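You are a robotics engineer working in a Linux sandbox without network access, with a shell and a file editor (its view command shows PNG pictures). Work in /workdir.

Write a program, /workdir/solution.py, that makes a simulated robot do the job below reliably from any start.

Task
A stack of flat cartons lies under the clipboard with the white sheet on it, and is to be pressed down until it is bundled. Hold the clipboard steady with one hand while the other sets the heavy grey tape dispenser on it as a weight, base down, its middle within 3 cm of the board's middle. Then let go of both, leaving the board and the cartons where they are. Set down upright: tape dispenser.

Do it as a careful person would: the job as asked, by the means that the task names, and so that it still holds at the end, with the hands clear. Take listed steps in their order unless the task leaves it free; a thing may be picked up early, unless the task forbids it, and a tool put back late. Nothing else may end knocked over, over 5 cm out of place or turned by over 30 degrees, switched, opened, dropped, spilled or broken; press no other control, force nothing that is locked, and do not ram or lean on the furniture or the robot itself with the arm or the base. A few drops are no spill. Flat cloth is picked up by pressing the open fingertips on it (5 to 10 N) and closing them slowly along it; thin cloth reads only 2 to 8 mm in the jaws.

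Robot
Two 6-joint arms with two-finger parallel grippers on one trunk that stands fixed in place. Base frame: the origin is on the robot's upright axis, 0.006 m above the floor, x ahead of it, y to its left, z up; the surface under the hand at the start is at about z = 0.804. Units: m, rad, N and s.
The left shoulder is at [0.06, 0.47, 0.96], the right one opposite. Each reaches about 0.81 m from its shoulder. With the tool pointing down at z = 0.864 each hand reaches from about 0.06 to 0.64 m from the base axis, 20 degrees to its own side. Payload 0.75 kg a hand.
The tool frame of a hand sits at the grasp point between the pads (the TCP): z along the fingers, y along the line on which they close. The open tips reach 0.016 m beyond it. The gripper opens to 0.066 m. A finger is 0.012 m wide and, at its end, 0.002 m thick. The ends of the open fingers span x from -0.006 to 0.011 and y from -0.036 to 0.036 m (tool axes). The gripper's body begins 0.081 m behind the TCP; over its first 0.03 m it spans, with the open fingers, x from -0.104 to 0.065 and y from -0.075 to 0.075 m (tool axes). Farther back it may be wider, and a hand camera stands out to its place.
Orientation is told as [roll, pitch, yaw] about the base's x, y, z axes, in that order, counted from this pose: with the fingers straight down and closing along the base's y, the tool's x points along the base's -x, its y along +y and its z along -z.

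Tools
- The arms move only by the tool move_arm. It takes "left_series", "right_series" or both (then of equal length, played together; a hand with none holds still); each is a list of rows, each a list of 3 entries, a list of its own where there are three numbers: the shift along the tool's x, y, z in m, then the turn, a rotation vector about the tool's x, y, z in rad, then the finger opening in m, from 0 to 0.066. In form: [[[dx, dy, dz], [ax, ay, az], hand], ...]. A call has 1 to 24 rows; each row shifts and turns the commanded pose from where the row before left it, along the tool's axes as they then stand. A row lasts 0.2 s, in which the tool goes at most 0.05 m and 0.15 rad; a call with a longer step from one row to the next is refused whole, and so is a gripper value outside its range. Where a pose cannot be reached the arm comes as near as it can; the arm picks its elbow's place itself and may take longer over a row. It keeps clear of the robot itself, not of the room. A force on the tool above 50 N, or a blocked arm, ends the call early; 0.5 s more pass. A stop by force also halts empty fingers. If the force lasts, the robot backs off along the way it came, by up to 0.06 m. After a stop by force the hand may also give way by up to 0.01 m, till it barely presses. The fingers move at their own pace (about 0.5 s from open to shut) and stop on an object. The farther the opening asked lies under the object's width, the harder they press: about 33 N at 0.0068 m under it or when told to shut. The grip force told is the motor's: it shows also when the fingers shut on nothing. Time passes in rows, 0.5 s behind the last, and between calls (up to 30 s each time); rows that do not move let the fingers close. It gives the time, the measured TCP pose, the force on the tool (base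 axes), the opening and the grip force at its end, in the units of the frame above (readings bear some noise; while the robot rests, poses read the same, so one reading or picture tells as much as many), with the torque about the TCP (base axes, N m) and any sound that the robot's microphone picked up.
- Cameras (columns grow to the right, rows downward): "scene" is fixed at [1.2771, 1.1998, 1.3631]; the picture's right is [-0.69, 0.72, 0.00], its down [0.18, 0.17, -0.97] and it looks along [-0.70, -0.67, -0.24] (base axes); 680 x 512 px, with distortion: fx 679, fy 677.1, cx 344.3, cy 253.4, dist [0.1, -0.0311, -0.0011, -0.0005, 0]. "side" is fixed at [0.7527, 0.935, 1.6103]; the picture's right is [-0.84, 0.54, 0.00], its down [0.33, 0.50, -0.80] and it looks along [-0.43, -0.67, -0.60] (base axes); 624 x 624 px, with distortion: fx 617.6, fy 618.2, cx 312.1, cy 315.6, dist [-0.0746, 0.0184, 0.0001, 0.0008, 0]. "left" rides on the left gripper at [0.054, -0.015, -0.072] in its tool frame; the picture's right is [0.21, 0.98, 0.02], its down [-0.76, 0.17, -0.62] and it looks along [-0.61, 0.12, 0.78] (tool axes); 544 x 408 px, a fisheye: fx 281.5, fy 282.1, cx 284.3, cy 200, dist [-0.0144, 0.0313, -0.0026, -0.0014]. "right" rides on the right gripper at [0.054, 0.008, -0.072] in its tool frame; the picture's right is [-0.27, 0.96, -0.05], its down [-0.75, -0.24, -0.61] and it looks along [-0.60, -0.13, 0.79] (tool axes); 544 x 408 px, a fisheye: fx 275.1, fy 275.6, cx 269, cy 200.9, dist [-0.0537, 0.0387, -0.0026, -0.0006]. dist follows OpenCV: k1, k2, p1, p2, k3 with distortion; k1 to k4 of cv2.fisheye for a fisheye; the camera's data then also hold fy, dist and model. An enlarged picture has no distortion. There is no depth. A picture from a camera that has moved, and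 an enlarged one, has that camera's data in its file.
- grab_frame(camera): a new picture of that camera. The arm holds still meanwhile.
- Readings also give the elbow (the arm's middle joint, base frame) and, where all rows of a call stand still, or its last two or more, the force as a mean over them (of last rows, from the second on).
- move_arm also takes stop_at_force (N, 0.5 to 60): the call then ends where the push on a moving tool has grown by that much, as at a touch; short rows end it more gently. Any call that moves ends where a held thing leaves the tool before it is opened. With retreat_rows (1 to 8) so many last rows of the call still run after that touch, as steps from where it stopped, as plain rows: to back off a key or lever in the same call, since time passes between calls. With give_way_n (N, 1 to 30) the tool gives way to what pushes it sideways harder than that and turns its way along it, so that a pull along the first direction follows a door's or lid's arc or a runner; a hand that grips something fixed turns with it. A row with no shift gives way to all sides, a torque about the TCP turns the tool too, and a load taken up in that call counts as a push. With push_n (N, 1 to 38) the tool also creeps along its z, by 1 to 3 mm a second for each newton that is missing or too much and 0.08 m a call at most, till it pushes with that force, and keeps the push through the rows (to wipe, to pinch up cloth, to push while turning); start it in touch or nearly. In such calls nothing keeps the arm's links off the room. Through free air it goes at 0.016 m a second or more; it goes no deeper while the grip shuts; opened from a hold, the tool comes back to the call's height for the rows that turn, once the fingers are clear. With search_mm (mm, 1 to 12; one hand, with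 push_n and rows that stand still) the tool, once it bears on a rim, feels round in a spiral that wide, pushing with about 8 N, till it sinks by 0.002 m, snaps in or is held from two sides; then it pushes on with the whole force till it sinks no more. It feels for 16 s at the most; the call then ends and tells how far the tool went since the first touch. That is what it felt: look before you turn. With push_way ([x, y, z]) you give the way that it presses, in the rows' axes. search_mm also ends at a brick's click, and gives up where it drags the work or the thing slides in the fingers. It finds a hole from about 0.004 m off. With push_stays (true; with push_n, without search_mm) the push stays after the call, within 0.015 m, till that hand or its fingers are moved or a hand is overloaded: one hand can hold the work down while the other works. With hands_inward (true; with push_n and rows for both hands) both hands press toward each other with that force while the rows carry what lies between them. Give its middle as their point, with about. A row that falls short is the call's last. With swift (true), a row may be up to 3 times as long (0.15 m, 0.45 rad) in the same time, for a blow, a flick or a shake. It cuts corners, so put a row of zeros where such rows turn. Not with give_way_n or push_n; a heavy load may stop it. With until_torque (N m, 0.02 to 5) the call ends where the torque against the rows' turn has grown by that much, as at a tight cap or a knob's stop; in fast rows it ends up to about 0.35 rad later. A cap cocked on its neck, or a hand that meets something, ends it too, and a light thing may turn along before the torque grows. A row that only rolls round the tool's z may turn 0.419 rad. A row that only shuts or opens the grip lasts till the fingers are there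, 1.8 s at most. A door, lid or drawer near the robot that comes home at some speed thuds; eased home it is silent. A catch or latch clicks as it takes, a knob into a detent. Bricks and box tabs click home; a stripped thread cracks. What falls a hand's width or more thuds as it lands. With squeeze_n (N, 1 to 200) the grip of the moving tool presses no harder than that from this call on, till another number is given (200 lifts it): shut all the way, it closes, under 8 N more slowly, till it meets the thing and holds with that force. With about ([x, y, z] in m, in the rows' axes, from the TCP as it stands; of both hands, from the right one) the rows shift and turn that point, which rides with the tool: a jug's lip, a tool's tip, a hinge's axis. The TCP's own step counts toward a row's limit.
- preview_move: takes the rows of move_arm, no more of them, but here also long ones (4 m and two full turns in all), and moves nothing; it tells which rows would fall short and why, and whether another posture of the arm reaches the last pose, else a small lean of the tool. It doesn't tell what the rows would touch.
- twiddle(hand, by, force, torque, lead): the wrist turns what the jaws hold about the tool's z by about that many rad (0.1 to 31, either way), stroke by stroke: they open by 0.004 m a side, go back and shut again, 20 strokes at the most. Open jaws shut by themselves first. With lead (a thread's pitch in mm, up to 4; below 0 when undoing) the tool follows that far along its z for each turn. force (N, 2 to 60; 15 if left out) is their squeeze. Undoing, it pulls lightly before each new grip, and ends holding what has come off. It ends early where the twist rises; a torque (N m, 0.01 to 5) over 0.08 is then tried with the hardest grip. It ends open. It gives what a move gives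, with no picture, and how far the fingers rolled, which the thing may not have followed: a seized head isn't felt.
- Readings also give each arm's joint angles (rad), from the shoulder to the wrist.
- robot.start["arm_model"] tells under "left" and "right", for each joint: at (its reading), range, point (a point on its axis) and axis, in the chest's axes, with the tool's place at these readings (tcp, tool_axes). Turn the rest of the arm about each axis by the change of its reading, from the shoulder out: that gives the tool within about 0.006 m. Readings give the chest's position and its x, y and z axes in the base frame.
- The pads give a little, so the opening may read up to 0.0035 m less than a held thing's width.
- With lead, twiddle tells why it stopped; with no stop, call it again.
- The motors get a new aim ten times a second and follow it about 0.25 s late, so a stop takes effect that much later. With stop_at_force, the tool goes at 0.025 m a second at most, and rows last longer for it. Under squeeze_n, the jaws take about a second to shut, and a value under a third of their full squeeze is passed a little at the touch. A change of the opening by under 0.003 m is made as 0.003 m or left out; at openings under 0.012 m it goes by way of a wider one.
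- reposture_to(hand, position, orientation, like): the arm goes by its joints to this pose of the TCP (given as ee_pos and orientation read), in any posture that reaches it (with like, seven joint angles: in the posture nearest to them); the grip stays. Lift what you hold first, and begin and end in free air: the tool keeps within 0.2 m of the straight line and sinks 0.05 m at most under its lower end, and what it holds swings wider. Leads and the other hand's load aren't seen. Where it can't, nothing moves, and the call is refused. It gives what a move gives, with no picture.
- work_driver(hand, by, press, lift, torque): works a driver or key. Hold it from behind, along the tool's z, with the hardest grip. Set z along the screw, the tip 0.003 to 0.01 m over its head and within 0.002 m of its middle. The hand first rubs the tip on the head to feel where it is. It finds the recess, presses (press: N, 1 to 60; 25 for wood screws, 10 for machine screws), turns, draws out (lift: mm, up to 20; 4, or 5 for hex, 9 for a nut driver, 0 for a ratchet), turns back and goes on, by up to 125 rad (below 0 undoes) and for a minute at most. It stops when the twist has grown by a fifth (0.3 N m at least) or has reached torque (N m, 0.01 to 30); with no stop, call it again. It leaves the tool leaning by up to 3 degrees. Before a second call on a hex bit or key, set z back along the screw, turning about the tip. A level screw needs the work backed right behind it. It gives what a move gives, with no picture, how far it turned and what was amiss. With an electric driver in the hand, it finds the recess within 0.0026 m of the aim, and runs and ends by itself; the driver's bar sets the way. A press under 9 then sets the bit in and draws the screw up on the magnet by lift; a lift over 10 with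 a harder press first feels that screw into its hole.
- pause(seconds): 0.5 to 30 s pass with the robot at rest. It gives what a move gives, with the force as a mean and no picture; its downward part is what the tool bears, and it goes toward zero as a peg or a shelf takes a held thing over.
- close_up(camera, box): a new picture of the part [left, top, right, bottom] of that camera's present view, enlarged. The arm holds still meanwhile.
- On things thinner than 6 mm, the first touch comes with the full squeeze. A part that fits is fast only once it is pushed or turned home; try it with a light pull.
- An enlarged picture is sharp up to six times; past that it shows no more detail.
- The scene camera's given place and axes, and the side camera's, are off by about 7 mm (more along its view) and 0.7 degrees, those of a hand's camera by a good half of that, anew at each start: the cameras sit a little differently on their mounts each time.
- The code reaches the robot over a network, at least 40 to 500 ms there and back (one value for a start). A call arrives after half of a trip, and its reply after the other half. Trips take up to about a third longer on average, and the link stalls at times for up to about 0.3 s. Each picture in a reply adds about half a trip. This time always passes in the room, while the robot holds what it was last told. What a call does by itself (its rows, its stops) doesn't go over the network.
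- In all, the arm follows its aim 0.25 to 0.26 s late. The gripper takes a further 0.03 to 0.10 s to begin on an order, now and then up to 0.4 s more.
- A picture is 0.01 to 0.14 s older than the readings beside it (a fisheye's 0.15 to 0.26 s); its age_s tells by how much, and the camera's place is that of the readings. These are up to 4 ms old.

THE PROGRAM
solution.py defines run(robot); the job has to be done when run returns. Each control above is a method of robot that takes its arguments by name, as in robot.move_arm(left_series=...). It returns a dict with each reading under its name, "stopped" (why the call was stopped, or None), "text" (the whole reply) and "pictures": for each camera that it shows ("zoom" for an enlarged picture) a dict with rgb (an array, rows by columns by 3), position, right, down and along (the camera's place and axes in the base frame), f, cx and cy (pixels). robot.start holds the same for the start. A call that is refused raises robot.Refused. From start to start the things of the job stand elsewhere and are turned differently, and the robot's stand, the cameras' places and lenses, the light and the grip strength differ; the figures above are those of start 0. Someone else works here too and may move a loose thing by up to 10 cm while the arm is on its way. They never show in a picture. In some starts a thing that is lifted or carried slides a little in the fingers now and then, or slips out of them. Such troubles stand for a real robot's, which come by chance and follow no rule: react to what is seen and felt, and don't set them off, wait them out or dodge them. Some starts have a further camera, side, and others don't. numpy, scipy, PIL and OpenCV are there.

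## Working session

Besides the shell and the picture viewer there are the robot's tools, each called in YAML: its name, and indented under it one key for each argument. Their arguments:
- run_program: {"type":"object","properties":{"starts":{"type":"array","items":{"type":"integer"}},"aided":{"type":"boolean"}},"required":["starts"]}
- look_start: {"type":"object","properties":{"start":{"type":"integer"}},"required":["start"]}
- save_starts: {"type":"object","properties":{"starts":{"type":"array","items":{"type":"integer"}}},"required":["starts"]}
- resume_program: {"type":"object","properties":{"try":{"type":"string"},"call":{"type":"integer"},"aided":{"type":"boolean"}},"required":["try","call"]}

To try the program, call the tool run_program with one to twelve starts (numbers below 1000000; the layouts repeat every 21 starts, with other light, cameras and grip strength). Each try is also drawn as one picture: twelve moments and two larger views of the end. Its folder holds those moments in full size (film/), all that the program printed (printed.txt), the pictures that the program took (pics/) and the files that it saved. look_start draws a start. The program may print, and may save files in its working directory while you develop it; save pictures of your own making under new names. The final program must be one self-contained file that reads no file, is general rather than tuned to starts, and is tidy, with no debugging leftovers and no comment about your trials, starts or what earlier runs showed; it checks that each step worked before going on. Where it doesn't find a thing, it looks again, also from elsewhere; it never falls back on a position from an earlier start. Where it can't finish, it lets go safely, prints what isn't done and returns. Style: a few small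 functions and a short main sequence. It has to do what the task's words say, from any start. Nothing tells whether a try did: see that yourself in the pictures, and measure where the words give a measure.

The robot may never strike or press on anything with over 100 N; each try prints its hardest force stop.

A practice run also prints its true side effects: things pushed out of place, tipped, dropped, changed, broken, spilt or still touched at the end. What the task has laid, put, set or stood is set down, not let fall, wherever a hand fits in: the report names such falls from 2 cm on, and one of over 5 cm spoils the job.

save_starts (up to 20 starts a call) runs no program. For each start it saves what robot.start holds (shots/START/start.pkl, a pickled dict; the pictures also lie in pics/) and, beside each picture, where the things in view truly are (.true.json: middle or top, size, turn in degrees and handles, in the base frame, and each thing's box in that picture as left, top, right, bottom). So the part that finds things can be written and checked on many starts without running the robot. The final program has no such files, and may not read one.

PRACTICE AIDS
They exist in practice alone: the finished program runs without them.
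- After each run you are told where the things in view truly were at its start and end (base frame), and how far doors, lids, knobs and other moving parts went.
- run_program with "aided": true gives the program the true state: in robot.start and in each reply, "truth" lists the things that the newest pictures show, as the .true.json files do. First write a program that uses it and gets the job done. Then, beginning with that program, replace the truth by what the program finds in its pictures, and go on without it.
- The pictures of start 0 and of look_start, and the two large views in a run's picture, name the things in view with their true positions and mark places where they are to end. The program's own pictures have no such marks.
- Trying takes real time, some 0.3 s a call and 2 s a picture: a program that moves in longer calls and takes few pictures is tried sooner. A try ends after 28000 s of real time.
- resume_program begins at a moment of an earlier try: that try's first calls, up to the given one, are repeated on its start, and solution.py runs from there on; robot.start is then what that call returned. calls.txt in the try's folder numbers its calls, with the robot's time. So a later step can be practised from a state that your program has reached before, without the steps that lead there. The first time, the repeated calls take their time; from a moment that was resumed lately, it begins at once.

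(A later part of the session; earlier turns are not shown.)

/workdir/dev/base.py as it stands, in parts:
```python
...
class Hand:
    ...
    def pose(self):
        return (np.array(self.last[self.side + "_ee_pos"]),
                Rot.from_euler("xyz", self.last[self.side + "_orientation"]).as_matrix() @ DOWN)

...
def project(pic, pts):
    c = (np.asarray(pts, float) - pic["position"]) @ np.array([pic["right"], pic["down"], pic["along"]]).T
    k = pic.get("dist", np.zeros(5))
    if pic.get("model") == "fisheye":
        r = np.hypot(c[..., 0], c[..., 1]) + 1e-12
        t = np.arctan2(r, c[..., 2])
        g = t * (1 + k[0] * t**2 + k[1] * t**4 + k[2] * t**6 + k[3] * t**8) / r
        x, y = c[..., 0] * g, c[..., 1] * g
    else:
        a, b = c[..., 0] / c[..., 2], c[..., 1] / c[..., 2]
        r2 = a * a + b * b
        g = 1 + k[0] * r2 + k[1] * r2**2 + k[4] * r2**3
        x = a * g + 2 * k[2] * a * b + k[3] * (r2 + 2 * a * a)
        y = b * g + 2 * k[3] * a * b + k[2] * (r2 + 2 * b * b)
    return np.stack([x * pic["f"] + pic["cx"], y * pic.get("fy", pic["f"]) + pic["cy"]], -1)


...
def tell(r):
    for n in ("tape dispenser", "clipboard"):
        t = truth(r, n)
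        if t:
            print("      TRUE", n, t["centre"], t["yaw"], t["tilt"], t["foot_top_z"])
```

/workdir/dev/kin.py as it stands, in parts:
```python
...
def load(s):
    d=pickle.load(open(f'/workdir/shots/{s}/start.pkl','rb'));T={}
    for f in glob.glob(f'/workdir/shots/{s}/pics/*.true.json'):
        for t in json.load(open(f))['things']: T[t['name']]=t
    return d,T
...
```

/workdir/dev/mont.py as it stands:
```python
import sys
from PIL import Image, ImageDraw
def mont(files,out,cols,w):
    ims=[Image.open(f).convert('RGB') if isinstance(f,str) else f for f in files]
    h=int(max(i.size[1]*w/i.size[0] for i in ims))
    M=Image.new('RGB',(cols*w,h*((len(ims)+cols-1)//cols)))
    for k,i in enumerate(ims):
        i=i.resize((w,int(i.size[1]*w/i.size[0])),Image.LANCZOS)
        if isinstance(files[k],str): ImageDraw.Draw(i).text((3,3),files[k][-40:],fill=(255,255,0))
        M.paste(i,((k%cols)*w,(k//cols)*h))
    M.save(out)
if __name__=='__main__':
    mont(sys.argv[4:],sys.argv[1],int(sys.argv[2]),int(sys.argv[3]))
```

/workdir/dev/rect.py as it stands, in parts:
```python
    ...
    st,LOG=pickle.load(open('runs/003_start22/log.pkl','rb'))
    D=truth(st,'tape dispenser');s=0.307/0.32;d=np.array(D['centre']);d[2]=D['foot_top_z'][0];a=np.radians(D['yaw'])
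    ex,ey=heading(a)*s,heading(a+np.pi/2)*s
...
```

View /workdir/dev/a.png

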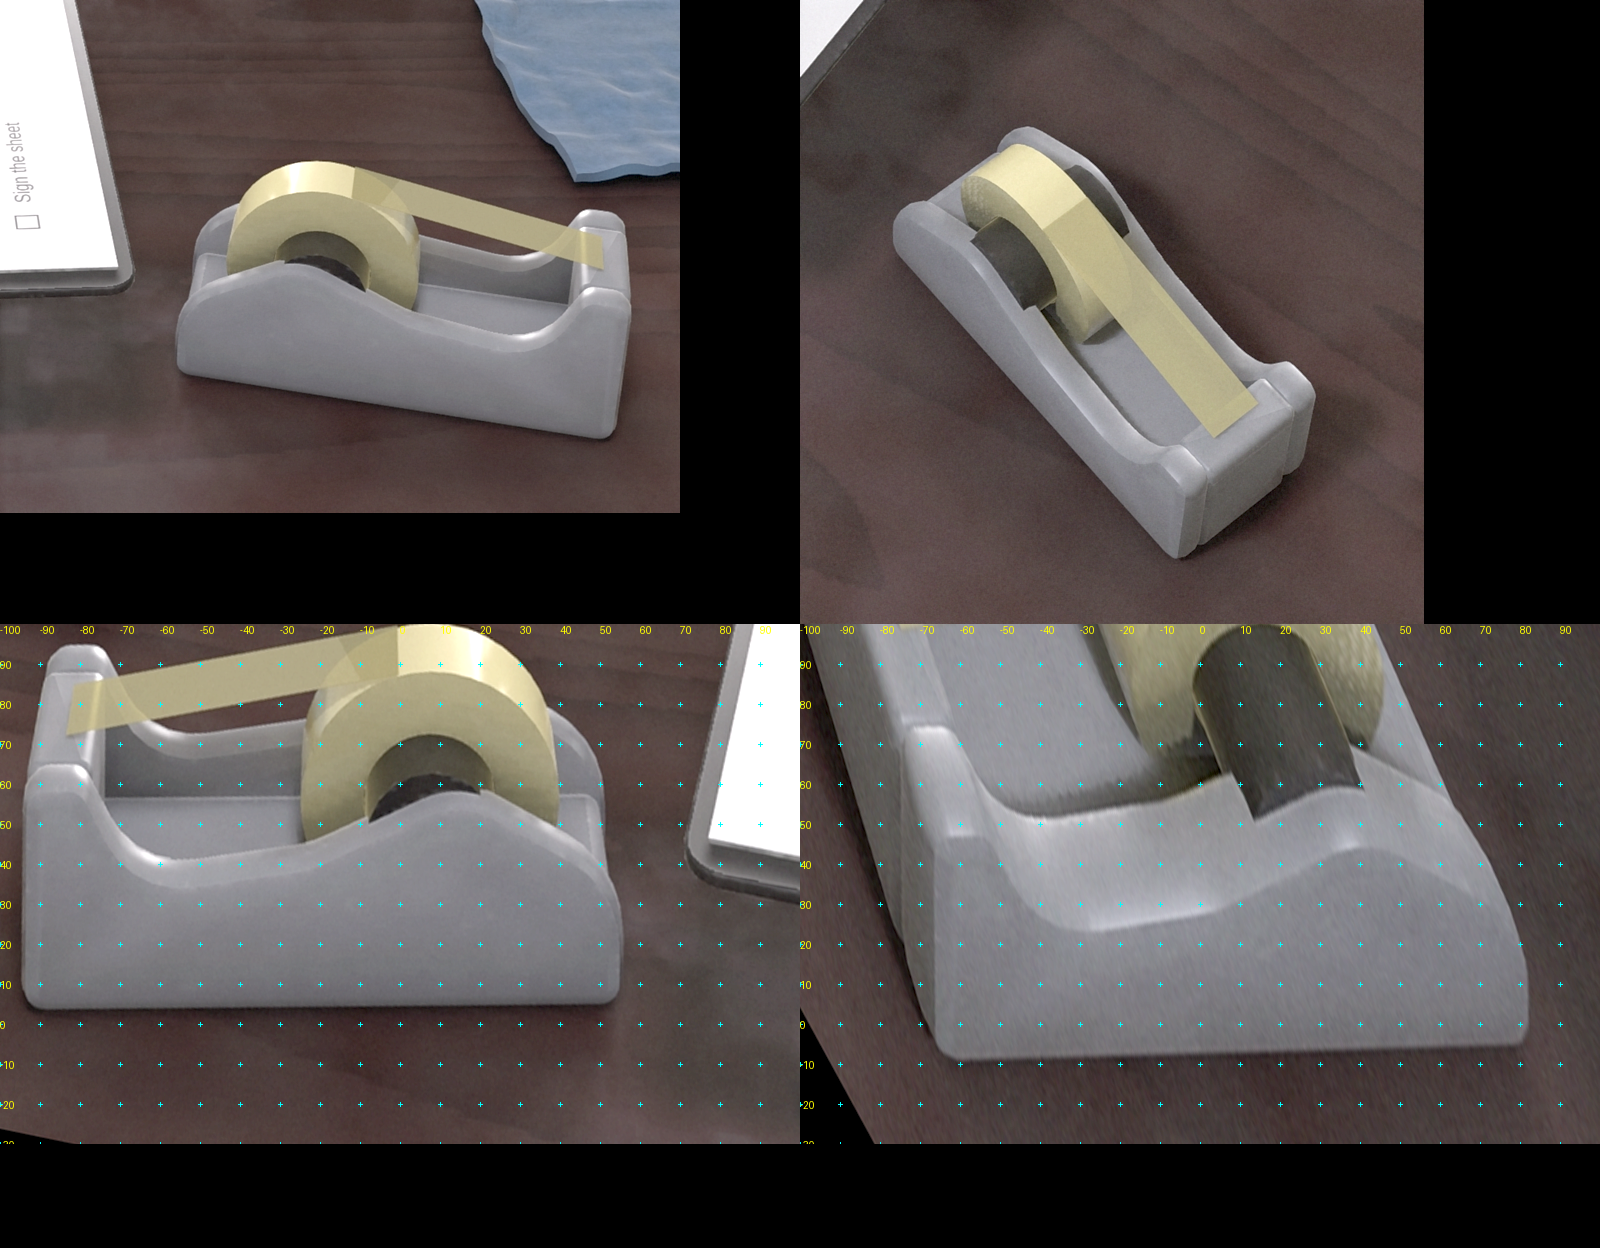

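```bash
cd /workdir; cat > dev/vision.py <<'E'
"""Hold the clipboard by a corner and set the tape dispenser on its middle.

Things are found by fitting the outlines of simple solid models to the pictures. The same
fit tells where a hand truly is, since the joint readings are millimetres and degrees off.
"""
import itertools

import cv2
import numpy as np
from numpy.linalg import inv, norm
from scipy.spatial import ConvexHull
from scipy.spatial.transform import Rotation

UP = np.array([0.0, 0.0, 1.0])
DOWN = np.diag([-1.0, 1.0, -1.0])  # tool axes with the fingers straight down


# ---------------------------------------------------------------- geometry

def frame(position=(0, 0, 0), axes=np.eye(3)):
    matrix = np.eye(4)
    matrix[:3, :3], matrix[:3, 3] = axes, position
    return matrix


def apply(matrix, points):
    return np.asarray(points) @ matrix[:3, :3].T + matrix[:3, 3]


def turn(vector):
    return Rotation.from_rotvec(vector).as_matrix()


def nudged(matrix, change):
    """A frame shifted, turned about its own origin and, given a seventh number, resized."""
    axes = turn(change[3:6]) @ matrix[:3, :3] * np.exp(np.sum(change[6:]))
    return frame(matrix[:3, 3] + change[:3], axes)


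def between(start, end):
    """The shift and turn that nudge one frame onto another."""
    return np.r_[end[:3, 3] - start[:3, 3], Rotation.from_matrix(end[:3, :3] @ inv(start[:3, :3])).as_rotvec()]


def way(yaw):
    return np.array([np.cos(yaw), np.sin(yaw), 0.0])


def yaw_of(vector):
    return np.arctan2(vector[1], vector[0])


# ---------------------------------------------------------------- shapes, in mm at nominal size

PAPER, TAPE, GREY, FINGER, OTHER = 1, 2, 3, 4, 5
SHEET = np.array([0.297, 0.210])
BALL = np.array([v / norm(v) for v in itertools.product((-1.0, 0.0, 1.0), repeat=3) if any(v)])


def solid(colour, corners, rounding=0.0):
    points = np.array(corners, float)[:, None] + (rounding * BALL if rounding else 0.0)
    return colour, ConvexHull(points.reshape(-1, 3) / 1000)


def slab(colour, profile, sides, rounding=0.0):
    return solid(colour, [(x, y, z) for x, z in profile for y in sides], rounding)


def dispenser_shape():
    """Origin in the middle of the base, x from the cutter to the roll."""
    roll = [(30 + 32 * np.cos(a), 40 + 32 * np.sin(a)) for a in np.radians(range(0, 360, 15))]
    walls = ([(-72, 3), (-71.5, 53.5), (-64, 53.5), (-53, 34), (-53, 3)],
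             [(-72, 3), (-45, 29), (-5, 33), (72, 3)],
             [(-5, 3), (-5, 33.5), (25, 47), (38, 49), (64, 36), (71, 24), (72, 3)])
    return ([slab(TAPE, roll, (-9.5, 9.5)),
             slab(TAPE, [(25, 71.6), (25, 71.4), (-68, 57), (-68, 56.8)], (-9.5, 9.5)),
             slab(GREY, [(-71, 3), (-71, 53), (-62, 53), (-62, 3)], (-20, 20), 2),
             slab(GREY, [(-70, 1), (-70, 18), (72, 18), (72, 1)], (-22, 22)),
             slab(GREY, [(64, 1), (64, 34), (70, 34), (73, 1)], (-22, 22))]
            + [slab(GREY, wall, (22 * side, 26 * side), 3) for wall in walls for side in (1, -1)])


def clipboard_shape(x0=-154, x1=143, w=105):
    """Origin in the middle of the board at the level of the sheet, x toward the clip."""
    return [slab(PAPER, itertools.product((x0, x1), (-2.5, 0)), (-w, w)),
            slab(OTHER, itertools.product((-160, 160), (-6, -3)), (-114, 114)),
            slab(OTHER, [(112, 0), (135, 13), (152, 13), (156, -3)], (-54, 54))]


def fingers_shape(opening=0.066, a=(-6, 6, -25, 25, 1.5, 20, 0, 16)):
    """In the tool frame: the tapered tips, and behind them the rest with room to spare."""
    half = opening * 500
    tip = [(x, y, a[7]) for x in a[:2] for y in (0, a[4])] + [(x, y, -35) for x in a[2:4] for y in (a[6], a[5])]
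    rest = [(x, y, z) for z, ends in ((-30, (-26, 26)), (-44, (-34, 36)), (-90, (-38, 36)))
            for x in ends for y in (-1, 34)]
    return [solid(colour, [(x, side * (half + y), z) for x, y, z in corners])
            for colour, corners in ((FINGER, tip), (OTHER, rest)) for side in (1, -1)]


# ---------------------------------------------------------------- fitting shapes to pictures

class Guess:
    """A frame that is known to within a spread (3 shifts, 3 turns, size), and its fitted change."""

    def __init__(self, prior, spread=np.zeros(7), shape=()):
        self.prior, self.spread, self.shape = prior, np.array(spread, float), shape
        self.change = np.zeros(7)

    @property
    def pose(self):
        return nudged(self.prior, self.change)


class View(Guess):
    """A picture, taken by a camera that sits at `mount` in the guessed frame."""

    def __init__(self, picture, prior, spread, mount=np.eye(4), shape=()):
        super().__init__(prior, np.r_[np.repeat(spread, 3), 0], shape)
        self.picture, self.mount = picture, mount
        self.lens = np.array([[picture["f"], 0, picture["cx"]],
                              [0, picture.get("fy", picture["f"]), picture["cy"]], [0, 0, 1]])
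        self.bend = np.array(picture.get("dist", np.zeros(5)), float)
        self.fisheye = picture.get("model") == "fisheye"
        red, green, blue = cv2.split(cv2.GaussianBlur(picture["rgb"].astype(np.float32), (0, 0), 0.9))
        self.tones = cv2.merge([(red + green + blue) / 3, (red + 3 * green) / 4 - blue, green - red])

    @property
    def camera(self):
        return self.pose @ self.mount

    def pixels(self, points):
        """Where points in the camera's frame fall in the picture."""
        radius = np.hypot(points[:, 0], points[:, 1]) + 1e-12
        angle = np.arctan2(radius, points[:, 2])
        out = angle if self.fisheye else np.tan(np.minimum(angle, 1.2))
        terms = self.bend[3::-1] if self.fisheye else self.bend[1::-1]
        out = out * np.polyval([*terms, 1], np.minimum(out, 1.2) ** 2)
        return points[:, :2] * (out / radius)[:, None] @ self.lens[:2, :2] + self.lens[:2, 2]

    def rays(self, pixels):
        undistort = cv2.fisheye.undistortPoints if self.fisheye else cv2.undistortPoints
        flat = undistort(np.array(pixels, float).reshape(-1, 1, 2), self.lens, self.bend)[:, 0]
        return np.c_[flat, np.ones(len(flat))] @ self.camera[:3, :3].T

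    def shows(self, pixels):
        inside = np.all((pixels > 4) & (pixels < np.array(self.tones.shape[1::-1]) - 5), axis=1)
        return inside & (norm(pixels - self.lens[:2, 2], axis=1) < 0.98 * self.lens[0, 0])

    def sample(self, pixels):
        """Brightness, yellowness and greenness on a grid of pixels."""
        return cv2.remap(self.tones, pixels.astype(np.float32), None, cv2.INTER_LINEAR,
                         borderMode=cv2.BORDER_REPLICATE)


def camera_of(picture):
    return frame(picture["position"], Rotation.from_matrix(
        np.transpose([picture["right"], picture["down"], picture["along"]])).as_matrix())


def fixed_view(picture):
    return View(picture, camera_of(picture), (0.007, 0.012))


def colours_seen(view, things, rays):
    """The colour of the first solid that each ray from the camera meets."""
    nearest, seen = np.full(len(rays), np.inf), np.zeros(len(rays), int)
    for thing in things:
        into = inv(thing.pose) @ view.camera
        for colour, hull in thing.shape:
            slope = rays @ (hull.equations[:, :3] @ into[:3, :3]).T + 1e-15
            depth = -(hull.equations @ into[:, 3]) / slope
            enter = np.where(slope < 0, depth, 0).max(axis=1)
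            hit = enter < np.minimum(nearest, np.where(slope > 0, depth, np.inf).min(axis=1))
            nearest[hit], seen[hit] = enter[hit], colour
    return seen


def rim(hull, eye, spacing):
    """Points on a solid's outline as seen from the eye, and their outward directions."""
    facing = hull.equations @ [*eye, 1] > 0
    face, corner = np.nonzero(facing[:, None] & ~facing[hull.neighbors])
    a, b = (hull.points[hull.simplices[face, (corner + k) % 3]] - eye for k in (1, 2))
    out = np.cross(a, b)
    arcs = np.r_[0, np.cumsum(np.arctan2(norm(out, axis=1), np.sum(a * b, axis=1)))]
    part, edge = np.modf(np.interp(np.arange(spacing / 2, arcs[-1], spacing), arcs, range(len(arcs))))
    a, b, out = (v[edge.astype(int)] for v in (a, b, out))
    share = part * norm(a, axis=1) / (part * norm(a, axis=1) + (1 - part) * norm(b, axis=1))
    rays = a + (b - a) * share[:, None]
    out *= (np.sign(out @ (eye - hull.points.mean(axis=0))) * norm(rays, axis=1) / norm(out, axis=1))[:, None]
    return eye + rays, out


class Outline:
    """The visible edges of one thing in one view, and where the picture has them."""

    def __init__(self, view, thing, things, wanted):
        self.view, self.thing = view, thing
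        to_camera, pixel = inv(view.camera) @ thing.pose, 1 / view.lens[0, 0]
        rims = [(colour, *rim(hull, inv(to_camera)[:3, 3], 4 * pixel)) for colour, hull in thing.shape
                if colour in wanted]
        colours = np.concatenate([np.full(len(points), colour) for colour, points, _ in rims])
        points, out = (np.vstack([entry[k] for entry in rims]) for k in (1, 2))
        inner, outer = (apply(to_camera, points + k * pixel * out) for k in (-1.0, 2.5))
        keep = (view.shows(view.pixels(outer)) & (colours_seen(view, [view, *things], inner) == colours)
                & (colours_seen(view, [view, *things], outer) != colours))
        across = view.pixels(outer[keep]) - view.pixels(inner[keep])
        self.points, self.colours, self.across = points[keep], colours[keep], across / norm(across, axis=1)[:, None]

    def pixels(self):
        return self.view.pixels(apply(inv(self.view.camera) @ self.thing.pose, self.points))

    def contrast(self, pixels, gap):
        """How much the picture looks like each point's kind of edge at a row of pixels."""
        inner, outer = (self.view.sample(pixels + k * self.across[:, None]) for k in (-gap, gap))
        level = np.mean(inner[..., 0] + outer[..., 0], axis=1, keepdims=True) / 2 + 10
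        bright, yellow, green = np.moveaxis(inner - outer, 2, 0) / level
        change = np.sqrt(bright ** 2 + (3 * green) ** 2)
        colours = self.colours[:, None]
        return np.select([colours == PAPER, colours == TAPE, colours == GREY],
                         [bright / 0.3, yellow / 0.1, (change + 0.3 * bright + green) / 0.2], change / 0.2)

    def match_whole(self, reach):
        """Finds the one shift in the picture that suits the whole outline best."""
        steps = np.arange(-reach, reach + 1, 4.0)
        shifts = np.array(list(itertools.product(steps, steps)))
        score = np.tanh(self.contrast(self.pixels()[:, None] + shifts, 5) / 3).mean(axis=0)
        self.targets = self.pixels() + shifts[np.argmax(score * (1 - 0.15 * norm(shifts, axis=1) / reach))]
        self.weights = np.ones(len(self.points))

    def match_points(self, reach):
        """Finds for each point the best edge across the outline."""
        steps = np.linspace(-reach, reach, 49)
        pixels = self.pixels()[:, None] + steps[:, None] * self.across[:, None]
        contrast = self.contrast(pixels, 1.2)
        peaks = np.pad((contrast[:, 1:-1] >= contrast[:, 2:]) & (contrast[:, 1:-1] > contrast[:, :-2]), ((0, 0), (1, 1)))
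        strength = np.tanh(np.maximum(contrast, 0)) * peaks
        best = range(len(pixels)), np.argmax(strength * np.exp(-(steps / reach) ** 2), axis=1)
        self.targets, self.weights = pixels[best], strength[best]

    def misses(self):
        return np.sum((self.pixels() - self.targets) * self.across, axis=1)


def adjust(outlines, guesses, tolerance):
    """One robust Gauss-Newton step on all that is free in the guesses."""
    free = [(guess, k) for guess in guesses for k in np.flatnonzero(guess.spread)]
    misses = [outline.misses() for outline in outlines]
    slopes = []
    for guess, k in free:
        guess.change[k] += 1e-5
        slopes.append(np.concatenate([o.misses() - miss if guess in (o.view, o.thing) else 0 * miss
                                      for o, miss in zip(outlines, misses)]) * guess.spread[k] / 1e-5)
        guess.change[k] -= 1e-5
    slopes, misses = np.array(slopes), np.concatenate(misses)
    weights = np.concatenate([o.weights for o in outlines]) ** 2 / (tolerance ** 2 + misses ** 2) / 4
    strain = np.array([guess.change[k] / guess.spread[k] for guess, k in free])
    steps = np.linalg.solve(slopes * weights @ slopes.T + np.eye(len(free)), slopes * weights @ misses + strain)
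    for (guess, k), step in zip(free, steps):
        guess.change[k] -= step * guess.spread[k]


def fit(views, things, search=60, hiding=()):
    """Fits things and views to each other. Gives the share of each outline that lies on an edge."""
    outlines = []
    for stage, reach in enumerate((search, 24, 16, 12, 8, 6, 4, 3, 3)):
        wanted = (PAPER, TAPE, FINGER) + ((GREY,) if reach < 16 else ())
        outlines = [Outline(view, thing, [*things, *hiding], wanted) for view in views for thing in things]
        outlines = [outline for outline in outlines if len(outline.points) >= 12]
        if not outlines:
            break
        for outline in outlines:
            (outline.match_points if stage else outline.match_whole)(reach)
        for _ in range(3):
            adjust(outlines, [*views, *things], min(reach, 24) / 4)
    shares = np.zeros((len(views), len(things)))
    for o in outlines:
        shares[views.index(o.view), things.index(o.thing)] = np.mean((abs(o.misses()) < 1.5) & (o.weights > 0.4))
    return shares

E
cat > dev/vt.py <<'E'
import sys,os;sys.path.insert(0,'/workdir/dev')
os.environ['OMP_NUM_THREADS']='1';os.environ['OPENBLAS_NUM_THREADS']='1'
import pickle,json,glob,time
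from vision import *
from PIL import Image
from mont import mont
np.set_printoptions(precision=2,suppress=True,linewidth=200)
def load(s):
    d=pickle.load(open(f'/workdir/shots/{s}/start.pkl','rb'));T={}
    for f in glob.glob(f'/workdir/shots/{s}/pics/*.true.json'):
        for t in json.load(open(f))['things']: T[t['name']]=t
    return d,T
def true_frames(T,s=None):
    C,D=T.get('clipboard'),T.get('tape dispenser');s=s or C['size'][1]/.32
    B=C and frame([*C['centre'][:2],C['centre'][2]-.003*s],s*turn(UP*np.radians(C['yaw']+90)))
    return B,D and frame([*D['centre'][:2],D['centre'][2]-.036*s],s*turn(UP*np.radians(D['yaw'])))
def reading(r,side): return frame(r[side+'_ee_pos'],Rotation.from_euler('xyz',r[side+'_orientation']).as_matrix()@DOWN)
def draw(view,things,k=1,text='',crop=False):
    im=(255*(view.picture['rgb']/255.)**0.6).astype('uint8');im=cv2.resize(im,None,fx=k,fy=k,interpolation=cv2.INTER_CUBIC);P=[]
    for t in [*things,view]:
        if not len(t.shape): continue
        o=Outline(view,t,things,(1,2,3,4,5))
        if t is things[0]: P=o.pixels()*k
        for p,c in zip(o.pixels(),o.colours): cv2.circle(im,tuple(np.round((p+.5)*k-.5).astype(int)),1 if k>1 else 0,[(0,0,0),(255,0,0),(255,0,255),(0,255,0),(0,255,255),(0,0,255)][c],-1)
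    if crop and len(P):
        c=(P.min(0)+P.max(0))/2;h=max(P.max(0)-P.min(0))*.6+10;im=np.array(Image.fromarray(im).crop((c[0]-h,c[1]-h,c[0]+h,c[1]+h)).resize((500,500),Image.LANCZOS))
    cv2.putText(im,text,(5,20),0,.6,(255,255,0),1)
    return Image.fromarray(im)
E
cat > dev/t1.py <<'E'
from vt import *
ims=[]
for s in range(6):
    d,T=load(s)
    for side in ['left','right'][s%2:s%2+1]:
        pic=d['pictures'][side];v=View(pic,inv(reading(d,side))@camera_of(pic),(.004,.007));F=Guess(np.eye(4),shape=fingers_shape())
        t=time.time();q=fit([v],[F],24);print(s,side,q,v.change*1000,time.time()-t,v.prior[:3,3]*1000)
        ims.append(draw(v,[F],2))
mont(ims,'dev/a.png',3,660)
E
python3 dev/t1.py
```

```text
0 left [[0.48]] [ 0.31  4.52  2.56  0.26 -0.95 -2.76  0.  ] 0.039835214614868164 [ 53.68 -15.26 -71.36]
1 right [[0.24]] [-5.82  1.33 -2.37 -1.3  -2.03 -0.19  0.  ] 0.03839254379272461 [ 49.88   7.02 -64.62]
2 left [[0.31]] [-8.53 -7.31 -0.51  0.29 -1.87  2.2   0.  ] 0.036940813064575195 [ 47.58 -19.04 -69.28]
3 right [[0.26]] [-1.05  1.14  7.15  0.68  0.18 -1.87  0.  ] 0.041109561920166016 [ 51.17  13.   -66.5 ]
4 left [[0.33]] [-2.06  3.45  0.4  -0.42 -0.91 -0.16  0.  ] 0.037401437759399414 [ 50.5  -15.8  -71.26]
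5 right [[0.32]] [ 0.89 -5.04 -1.34  0.8   0.56  0.58  0.  ] 0.03504204750061035 [ 47.59  14.06 -70.44]
```

View /workdir/dev/a.png

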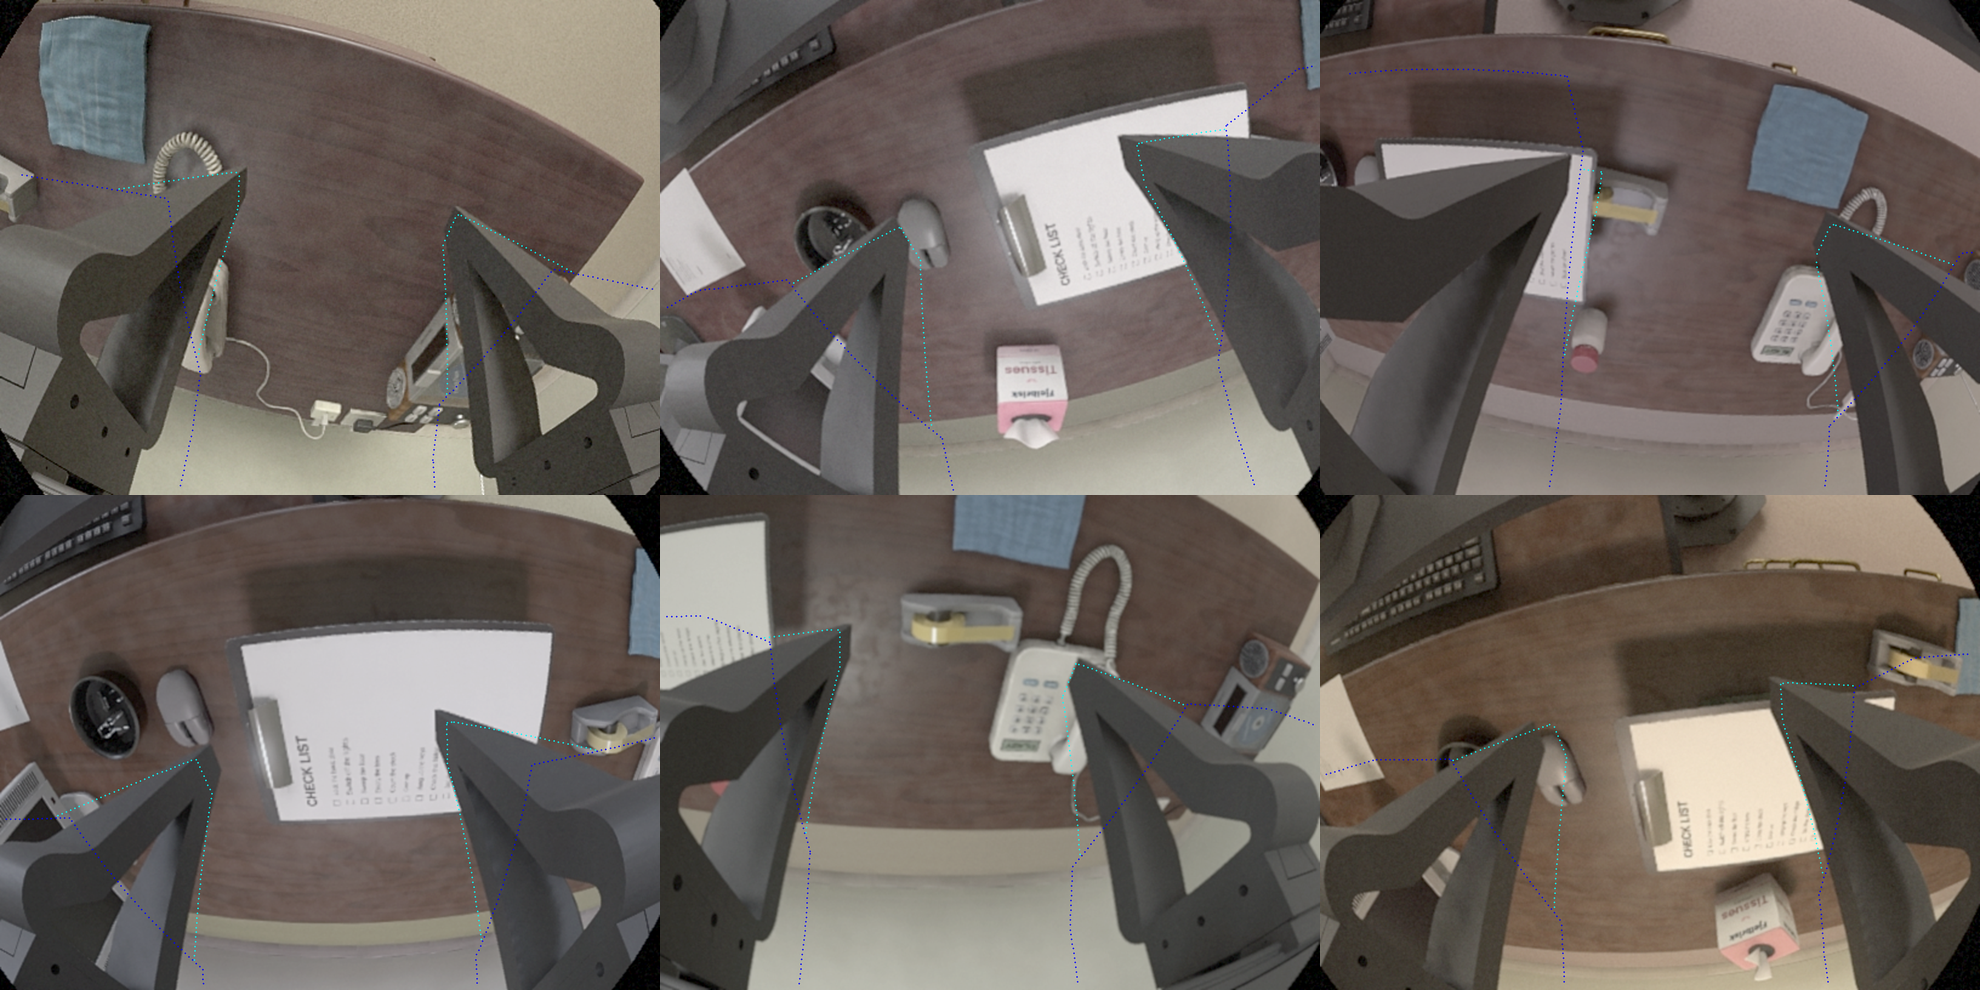

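```bash
cd /workdir; cat > dev/t2.py <<'E'
from vt import *
from PIL import ImageDraw
def grid(im,k):
    im=Image.fromarray(im);d=ImageDraw.Draw(im)
    for x in range(-40,41,10):
        for z in range(-70,31,10):
            u,v=(x+40)*k,(30-z)*k;d.line([u-2,v,u+2,v],fill='cyan');d.line([u,v-2,u,v+2],fill='cyan')
            if x==-40:d.text((0,v-5),str(z),fill='yellow')
        d.text((u,0),str(x),fill='yellow')
    return im
k=5;X,Z=np.meshgrid(np.arange(-40,40,1/k),np.arange(30,-70,-1/k))
ims=[];A={}
for s in range(40):
    d,T=load(s)
    for side in ['left','right']:
        pic=d['pictures'][side];v=View(pic,inv(reading(d,side))@camera_of(pic),(.004,.007))
        for sg in (1,-1):
            P=np.stack([X,0*X+sg*33,Z],-1).reshape(-1,3)/1000
            im=cv2.remap(pic['rgb'],v.pixels(apply(inv(v.camera),P)).reshape(*X.shape,2).astype('f4'),None,cv2.INTER_CUBIC)
            im=(255*np.clip(im/150,0,1)**.6).astype('uint8');A.setdefault((side,sg),[]).append(im)
for key in A: ims.append(grid(np.median(A[key],0).astype('uint8'),k))
for key,i in [(('left',1),0),(('left',-1),2),(('right',1),3),(('right',-1),1)]: ims.append(grid(A[key][i],k))
mont(ims,'dev/a.png',4,400)
E
python3 dev/t2.py
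```

```text
(no output)
```

View /workdir/dev/a.png

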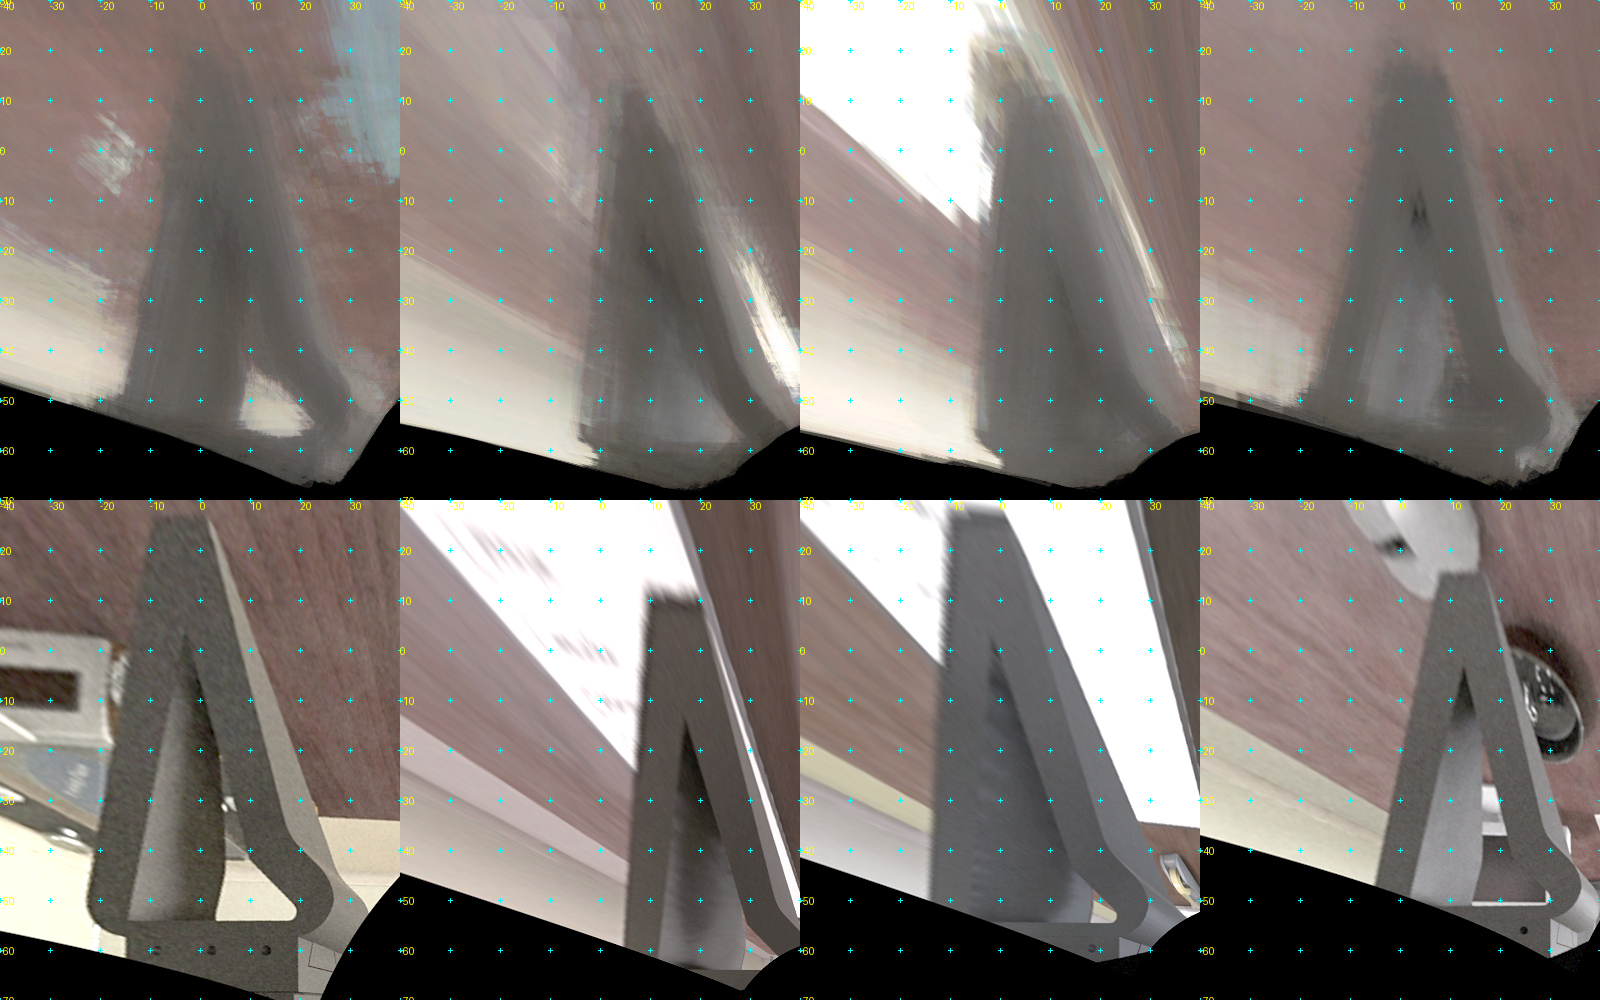

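```bash
cd /workdir; cat >> dev/vt.py <<'E'
from scipy.spatial import cKDTree
def shape_fit(cases,maker,a,sig,iters=5,search=24,wanted=(1,2,3,4),minq=.5,h=.2):
    """cases: list of (views, thing, hiding)"""
    a=np.array(a,float);a0=a.copy();sig=np.array(sig,float)
    for it in range(iters):
        H=np.diag(1/sig**2);g=(a-a0)/sig**2;Q=[];RM=[]
        shapes=[maker(a)]+[maker(a+h*e) for e in np.eye(len(a))]
        for views,t,hid in cases:
            t.shape=shapes[0]
            for v in [*views,t]: v.change[:]=0
            q=fit(views,[t],search,hid)[:,0];Q+=list(q)
            use=[v for v,k in zip(views,q) if k>=minq]
            if not use: continue
            os_=[Outline(v,t,[t,*hid],wanted) for v in use]
            for o in os_:o.match_points(4)
            m=np.concatenate([o.misses() for o in os_]);w=np.concatenate([o.weights for o in os_])**2/(1+m**2)/4;RM.append(np.median(abs(m)))
            D=[]
            for sh in shapes:
                t.shape=sh;dd=[]
                for o in os_:
                    n=Outline(o.view,t,[t,*hid],wanted);p=n.pixels();dist,i=cKDTree(np.c_[p,n.across*10]).query(np.c_[o.pixels(),o.across*10])
                    dd.append(np.sum((p[i]-o.pixels())*(n.across[i]+o.across)/2,1)*(dist<4))
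                D.append(np.concatenate(dd))
            t.shape=shapes[0];Ja=(np.array(D[1:])-D[0])/h
            free=[(gs,k) for gs in [*use,t] for k in np.flatnonzero(gs.spread)];J=[]
            for gs,k in free:
                gs.change[k]+=1e-5;J.append((np.concatenate([o.misses() for o in os_])-m)*gs.spread[k]/1e-5);gs.change[k]-=1e-5
            J=np.array(J);st=np.array([gs.change[k]/gs.spread[k] for gs,k in free])
            A=inv(J*w@J.T+np.eye(len(J)));B=Ja*w@J.T
            H+=Ja*w@Ja.T-B@A@B.T;g+=Ja*w@m-B@A@(J*w@m+st)
        a-=np.linalg.solve(H,g);print(it,a,'q',np.percentile(Q,[0,10,50,90]),'med',np.mean(RM),flush=True)
    print('sd',np.sqrt(np.diag(inv(H))))
    return a
E
cat > dev/t3.py <<'E'
from vt import *
def maker(a):
    tip=[(x,y,16) for x in a[:2] for y in (0,a[2])]+[(a[3],a[4],-35),(a[3],a[6],-35),(a[5],a[4],-35),(a[5],a[6],-35)]
    rest=[(x,y,z) for z,ends,ys in ((-33,(a[3]-1,a[5]+1),(a[4]-1,a[6]+1)),(-45,(-25,28),(6,26)),(-85,(-26,28),(6,34))) for x in ends for y in ys]
    return [solid(c,[(x,s*(33+y),z) for x,y,z in k]) for c,k in ((FINGER,tip),(OTHER,rest)) for s in (1,-1)]
cases=[]
for s in range(40):
    d,T=load(s)
    for side in ['left','right']:
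        pic=d['pictures'][side];v=View(pic,inv(reading(d,side))@camera_of(pic),(.004,.007));cases.append(([v],Guess(np.eye(4)),[]))
a=shape_fit(cases,maker,[-3,8,2,-21,6,14.5,14],[5]*7,8,minq=.55)
C=np.array([c[0][0].change for c in cases])*1000;print(C.mean(0),C.std(0));M=np.array([c[0][0].prior[:3,3] for c in cases])*1000;print(M[::2].mean(0),M[::2].std(0),M[1::2].mean(0),M[1::2].std(0))
M=M+C[:,:3];print(M[::2].mean(0),M[::2].std(0),M[1::2].mean(0),M[1::2].std(0))
mont([draw(c[0][0],[c[1]],2) for c in cases[:6]],'dev/a.png',3,660)
E
python3 dev/t3.py
```

```text
0 [ -1.82   8.22   1.8  -20.32   5.27  15.75  11.44] q [0.38 0.58 0.74 0.85] med 0.5964912280701745
1 [ -1.5    8.15   1.63 -19.91   5.07  16.67   9.25] q [0.39 0.61 0.78 0.91] med 0.32456140350877183
2 [ -1.24   8.28   1.21 -19.73   5.08  17.56   7.25] q [0.44 0.6  0.81 0.95] med 0.2831196581196632
3 [ -1.14   8.5    0.66 -19.46   4.99  18.13   6.  ] q [0.42 0.62 0.97 0.99] med 0.27597402597402687
4 [ -1.15   8.56   0.51 -19.5    5.03  18.27   5.73] q [0.43 0.63 0.98 0.99] med 0.2012987012987027
5 [ -1.19   8.55   0.44 -19.52   5.02  18.2    5.78] q [0.45 0.63 0.98 1.  ] med 0.19736842105263194
6 [ -1.23   8.54   0.4  -19.52   5.    18.15   5.79] q [0.44 0.64 0.98 0.99] med 0.2023809523809518
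7 [ -1.26   8.54   0.34 -19.42   4.93  18.15   5.75] q [0.45 0.65 0.98 0.99] med 0.2034632034632035
sd [0.14 0.15 0.1  0.18 0.1  0.13 0.15]
[-0.15  0.39 -0.26 -0.98  0.04  0.31  0.  ] [3.05 2.37 3.85 2.94 2.56 2.15 0.  ]
[ 51.82 -13.4  -69.16] [3.26 3.31 1.87] [ 50.71  14.55 -69.15] [3.1  3.62 1.93]
[ 51.29 -12.46 -69.42] [4.84 4.43 4.3 ] [ 50.93  14.38 -69.41] [3.79 4.37 3.68]
```

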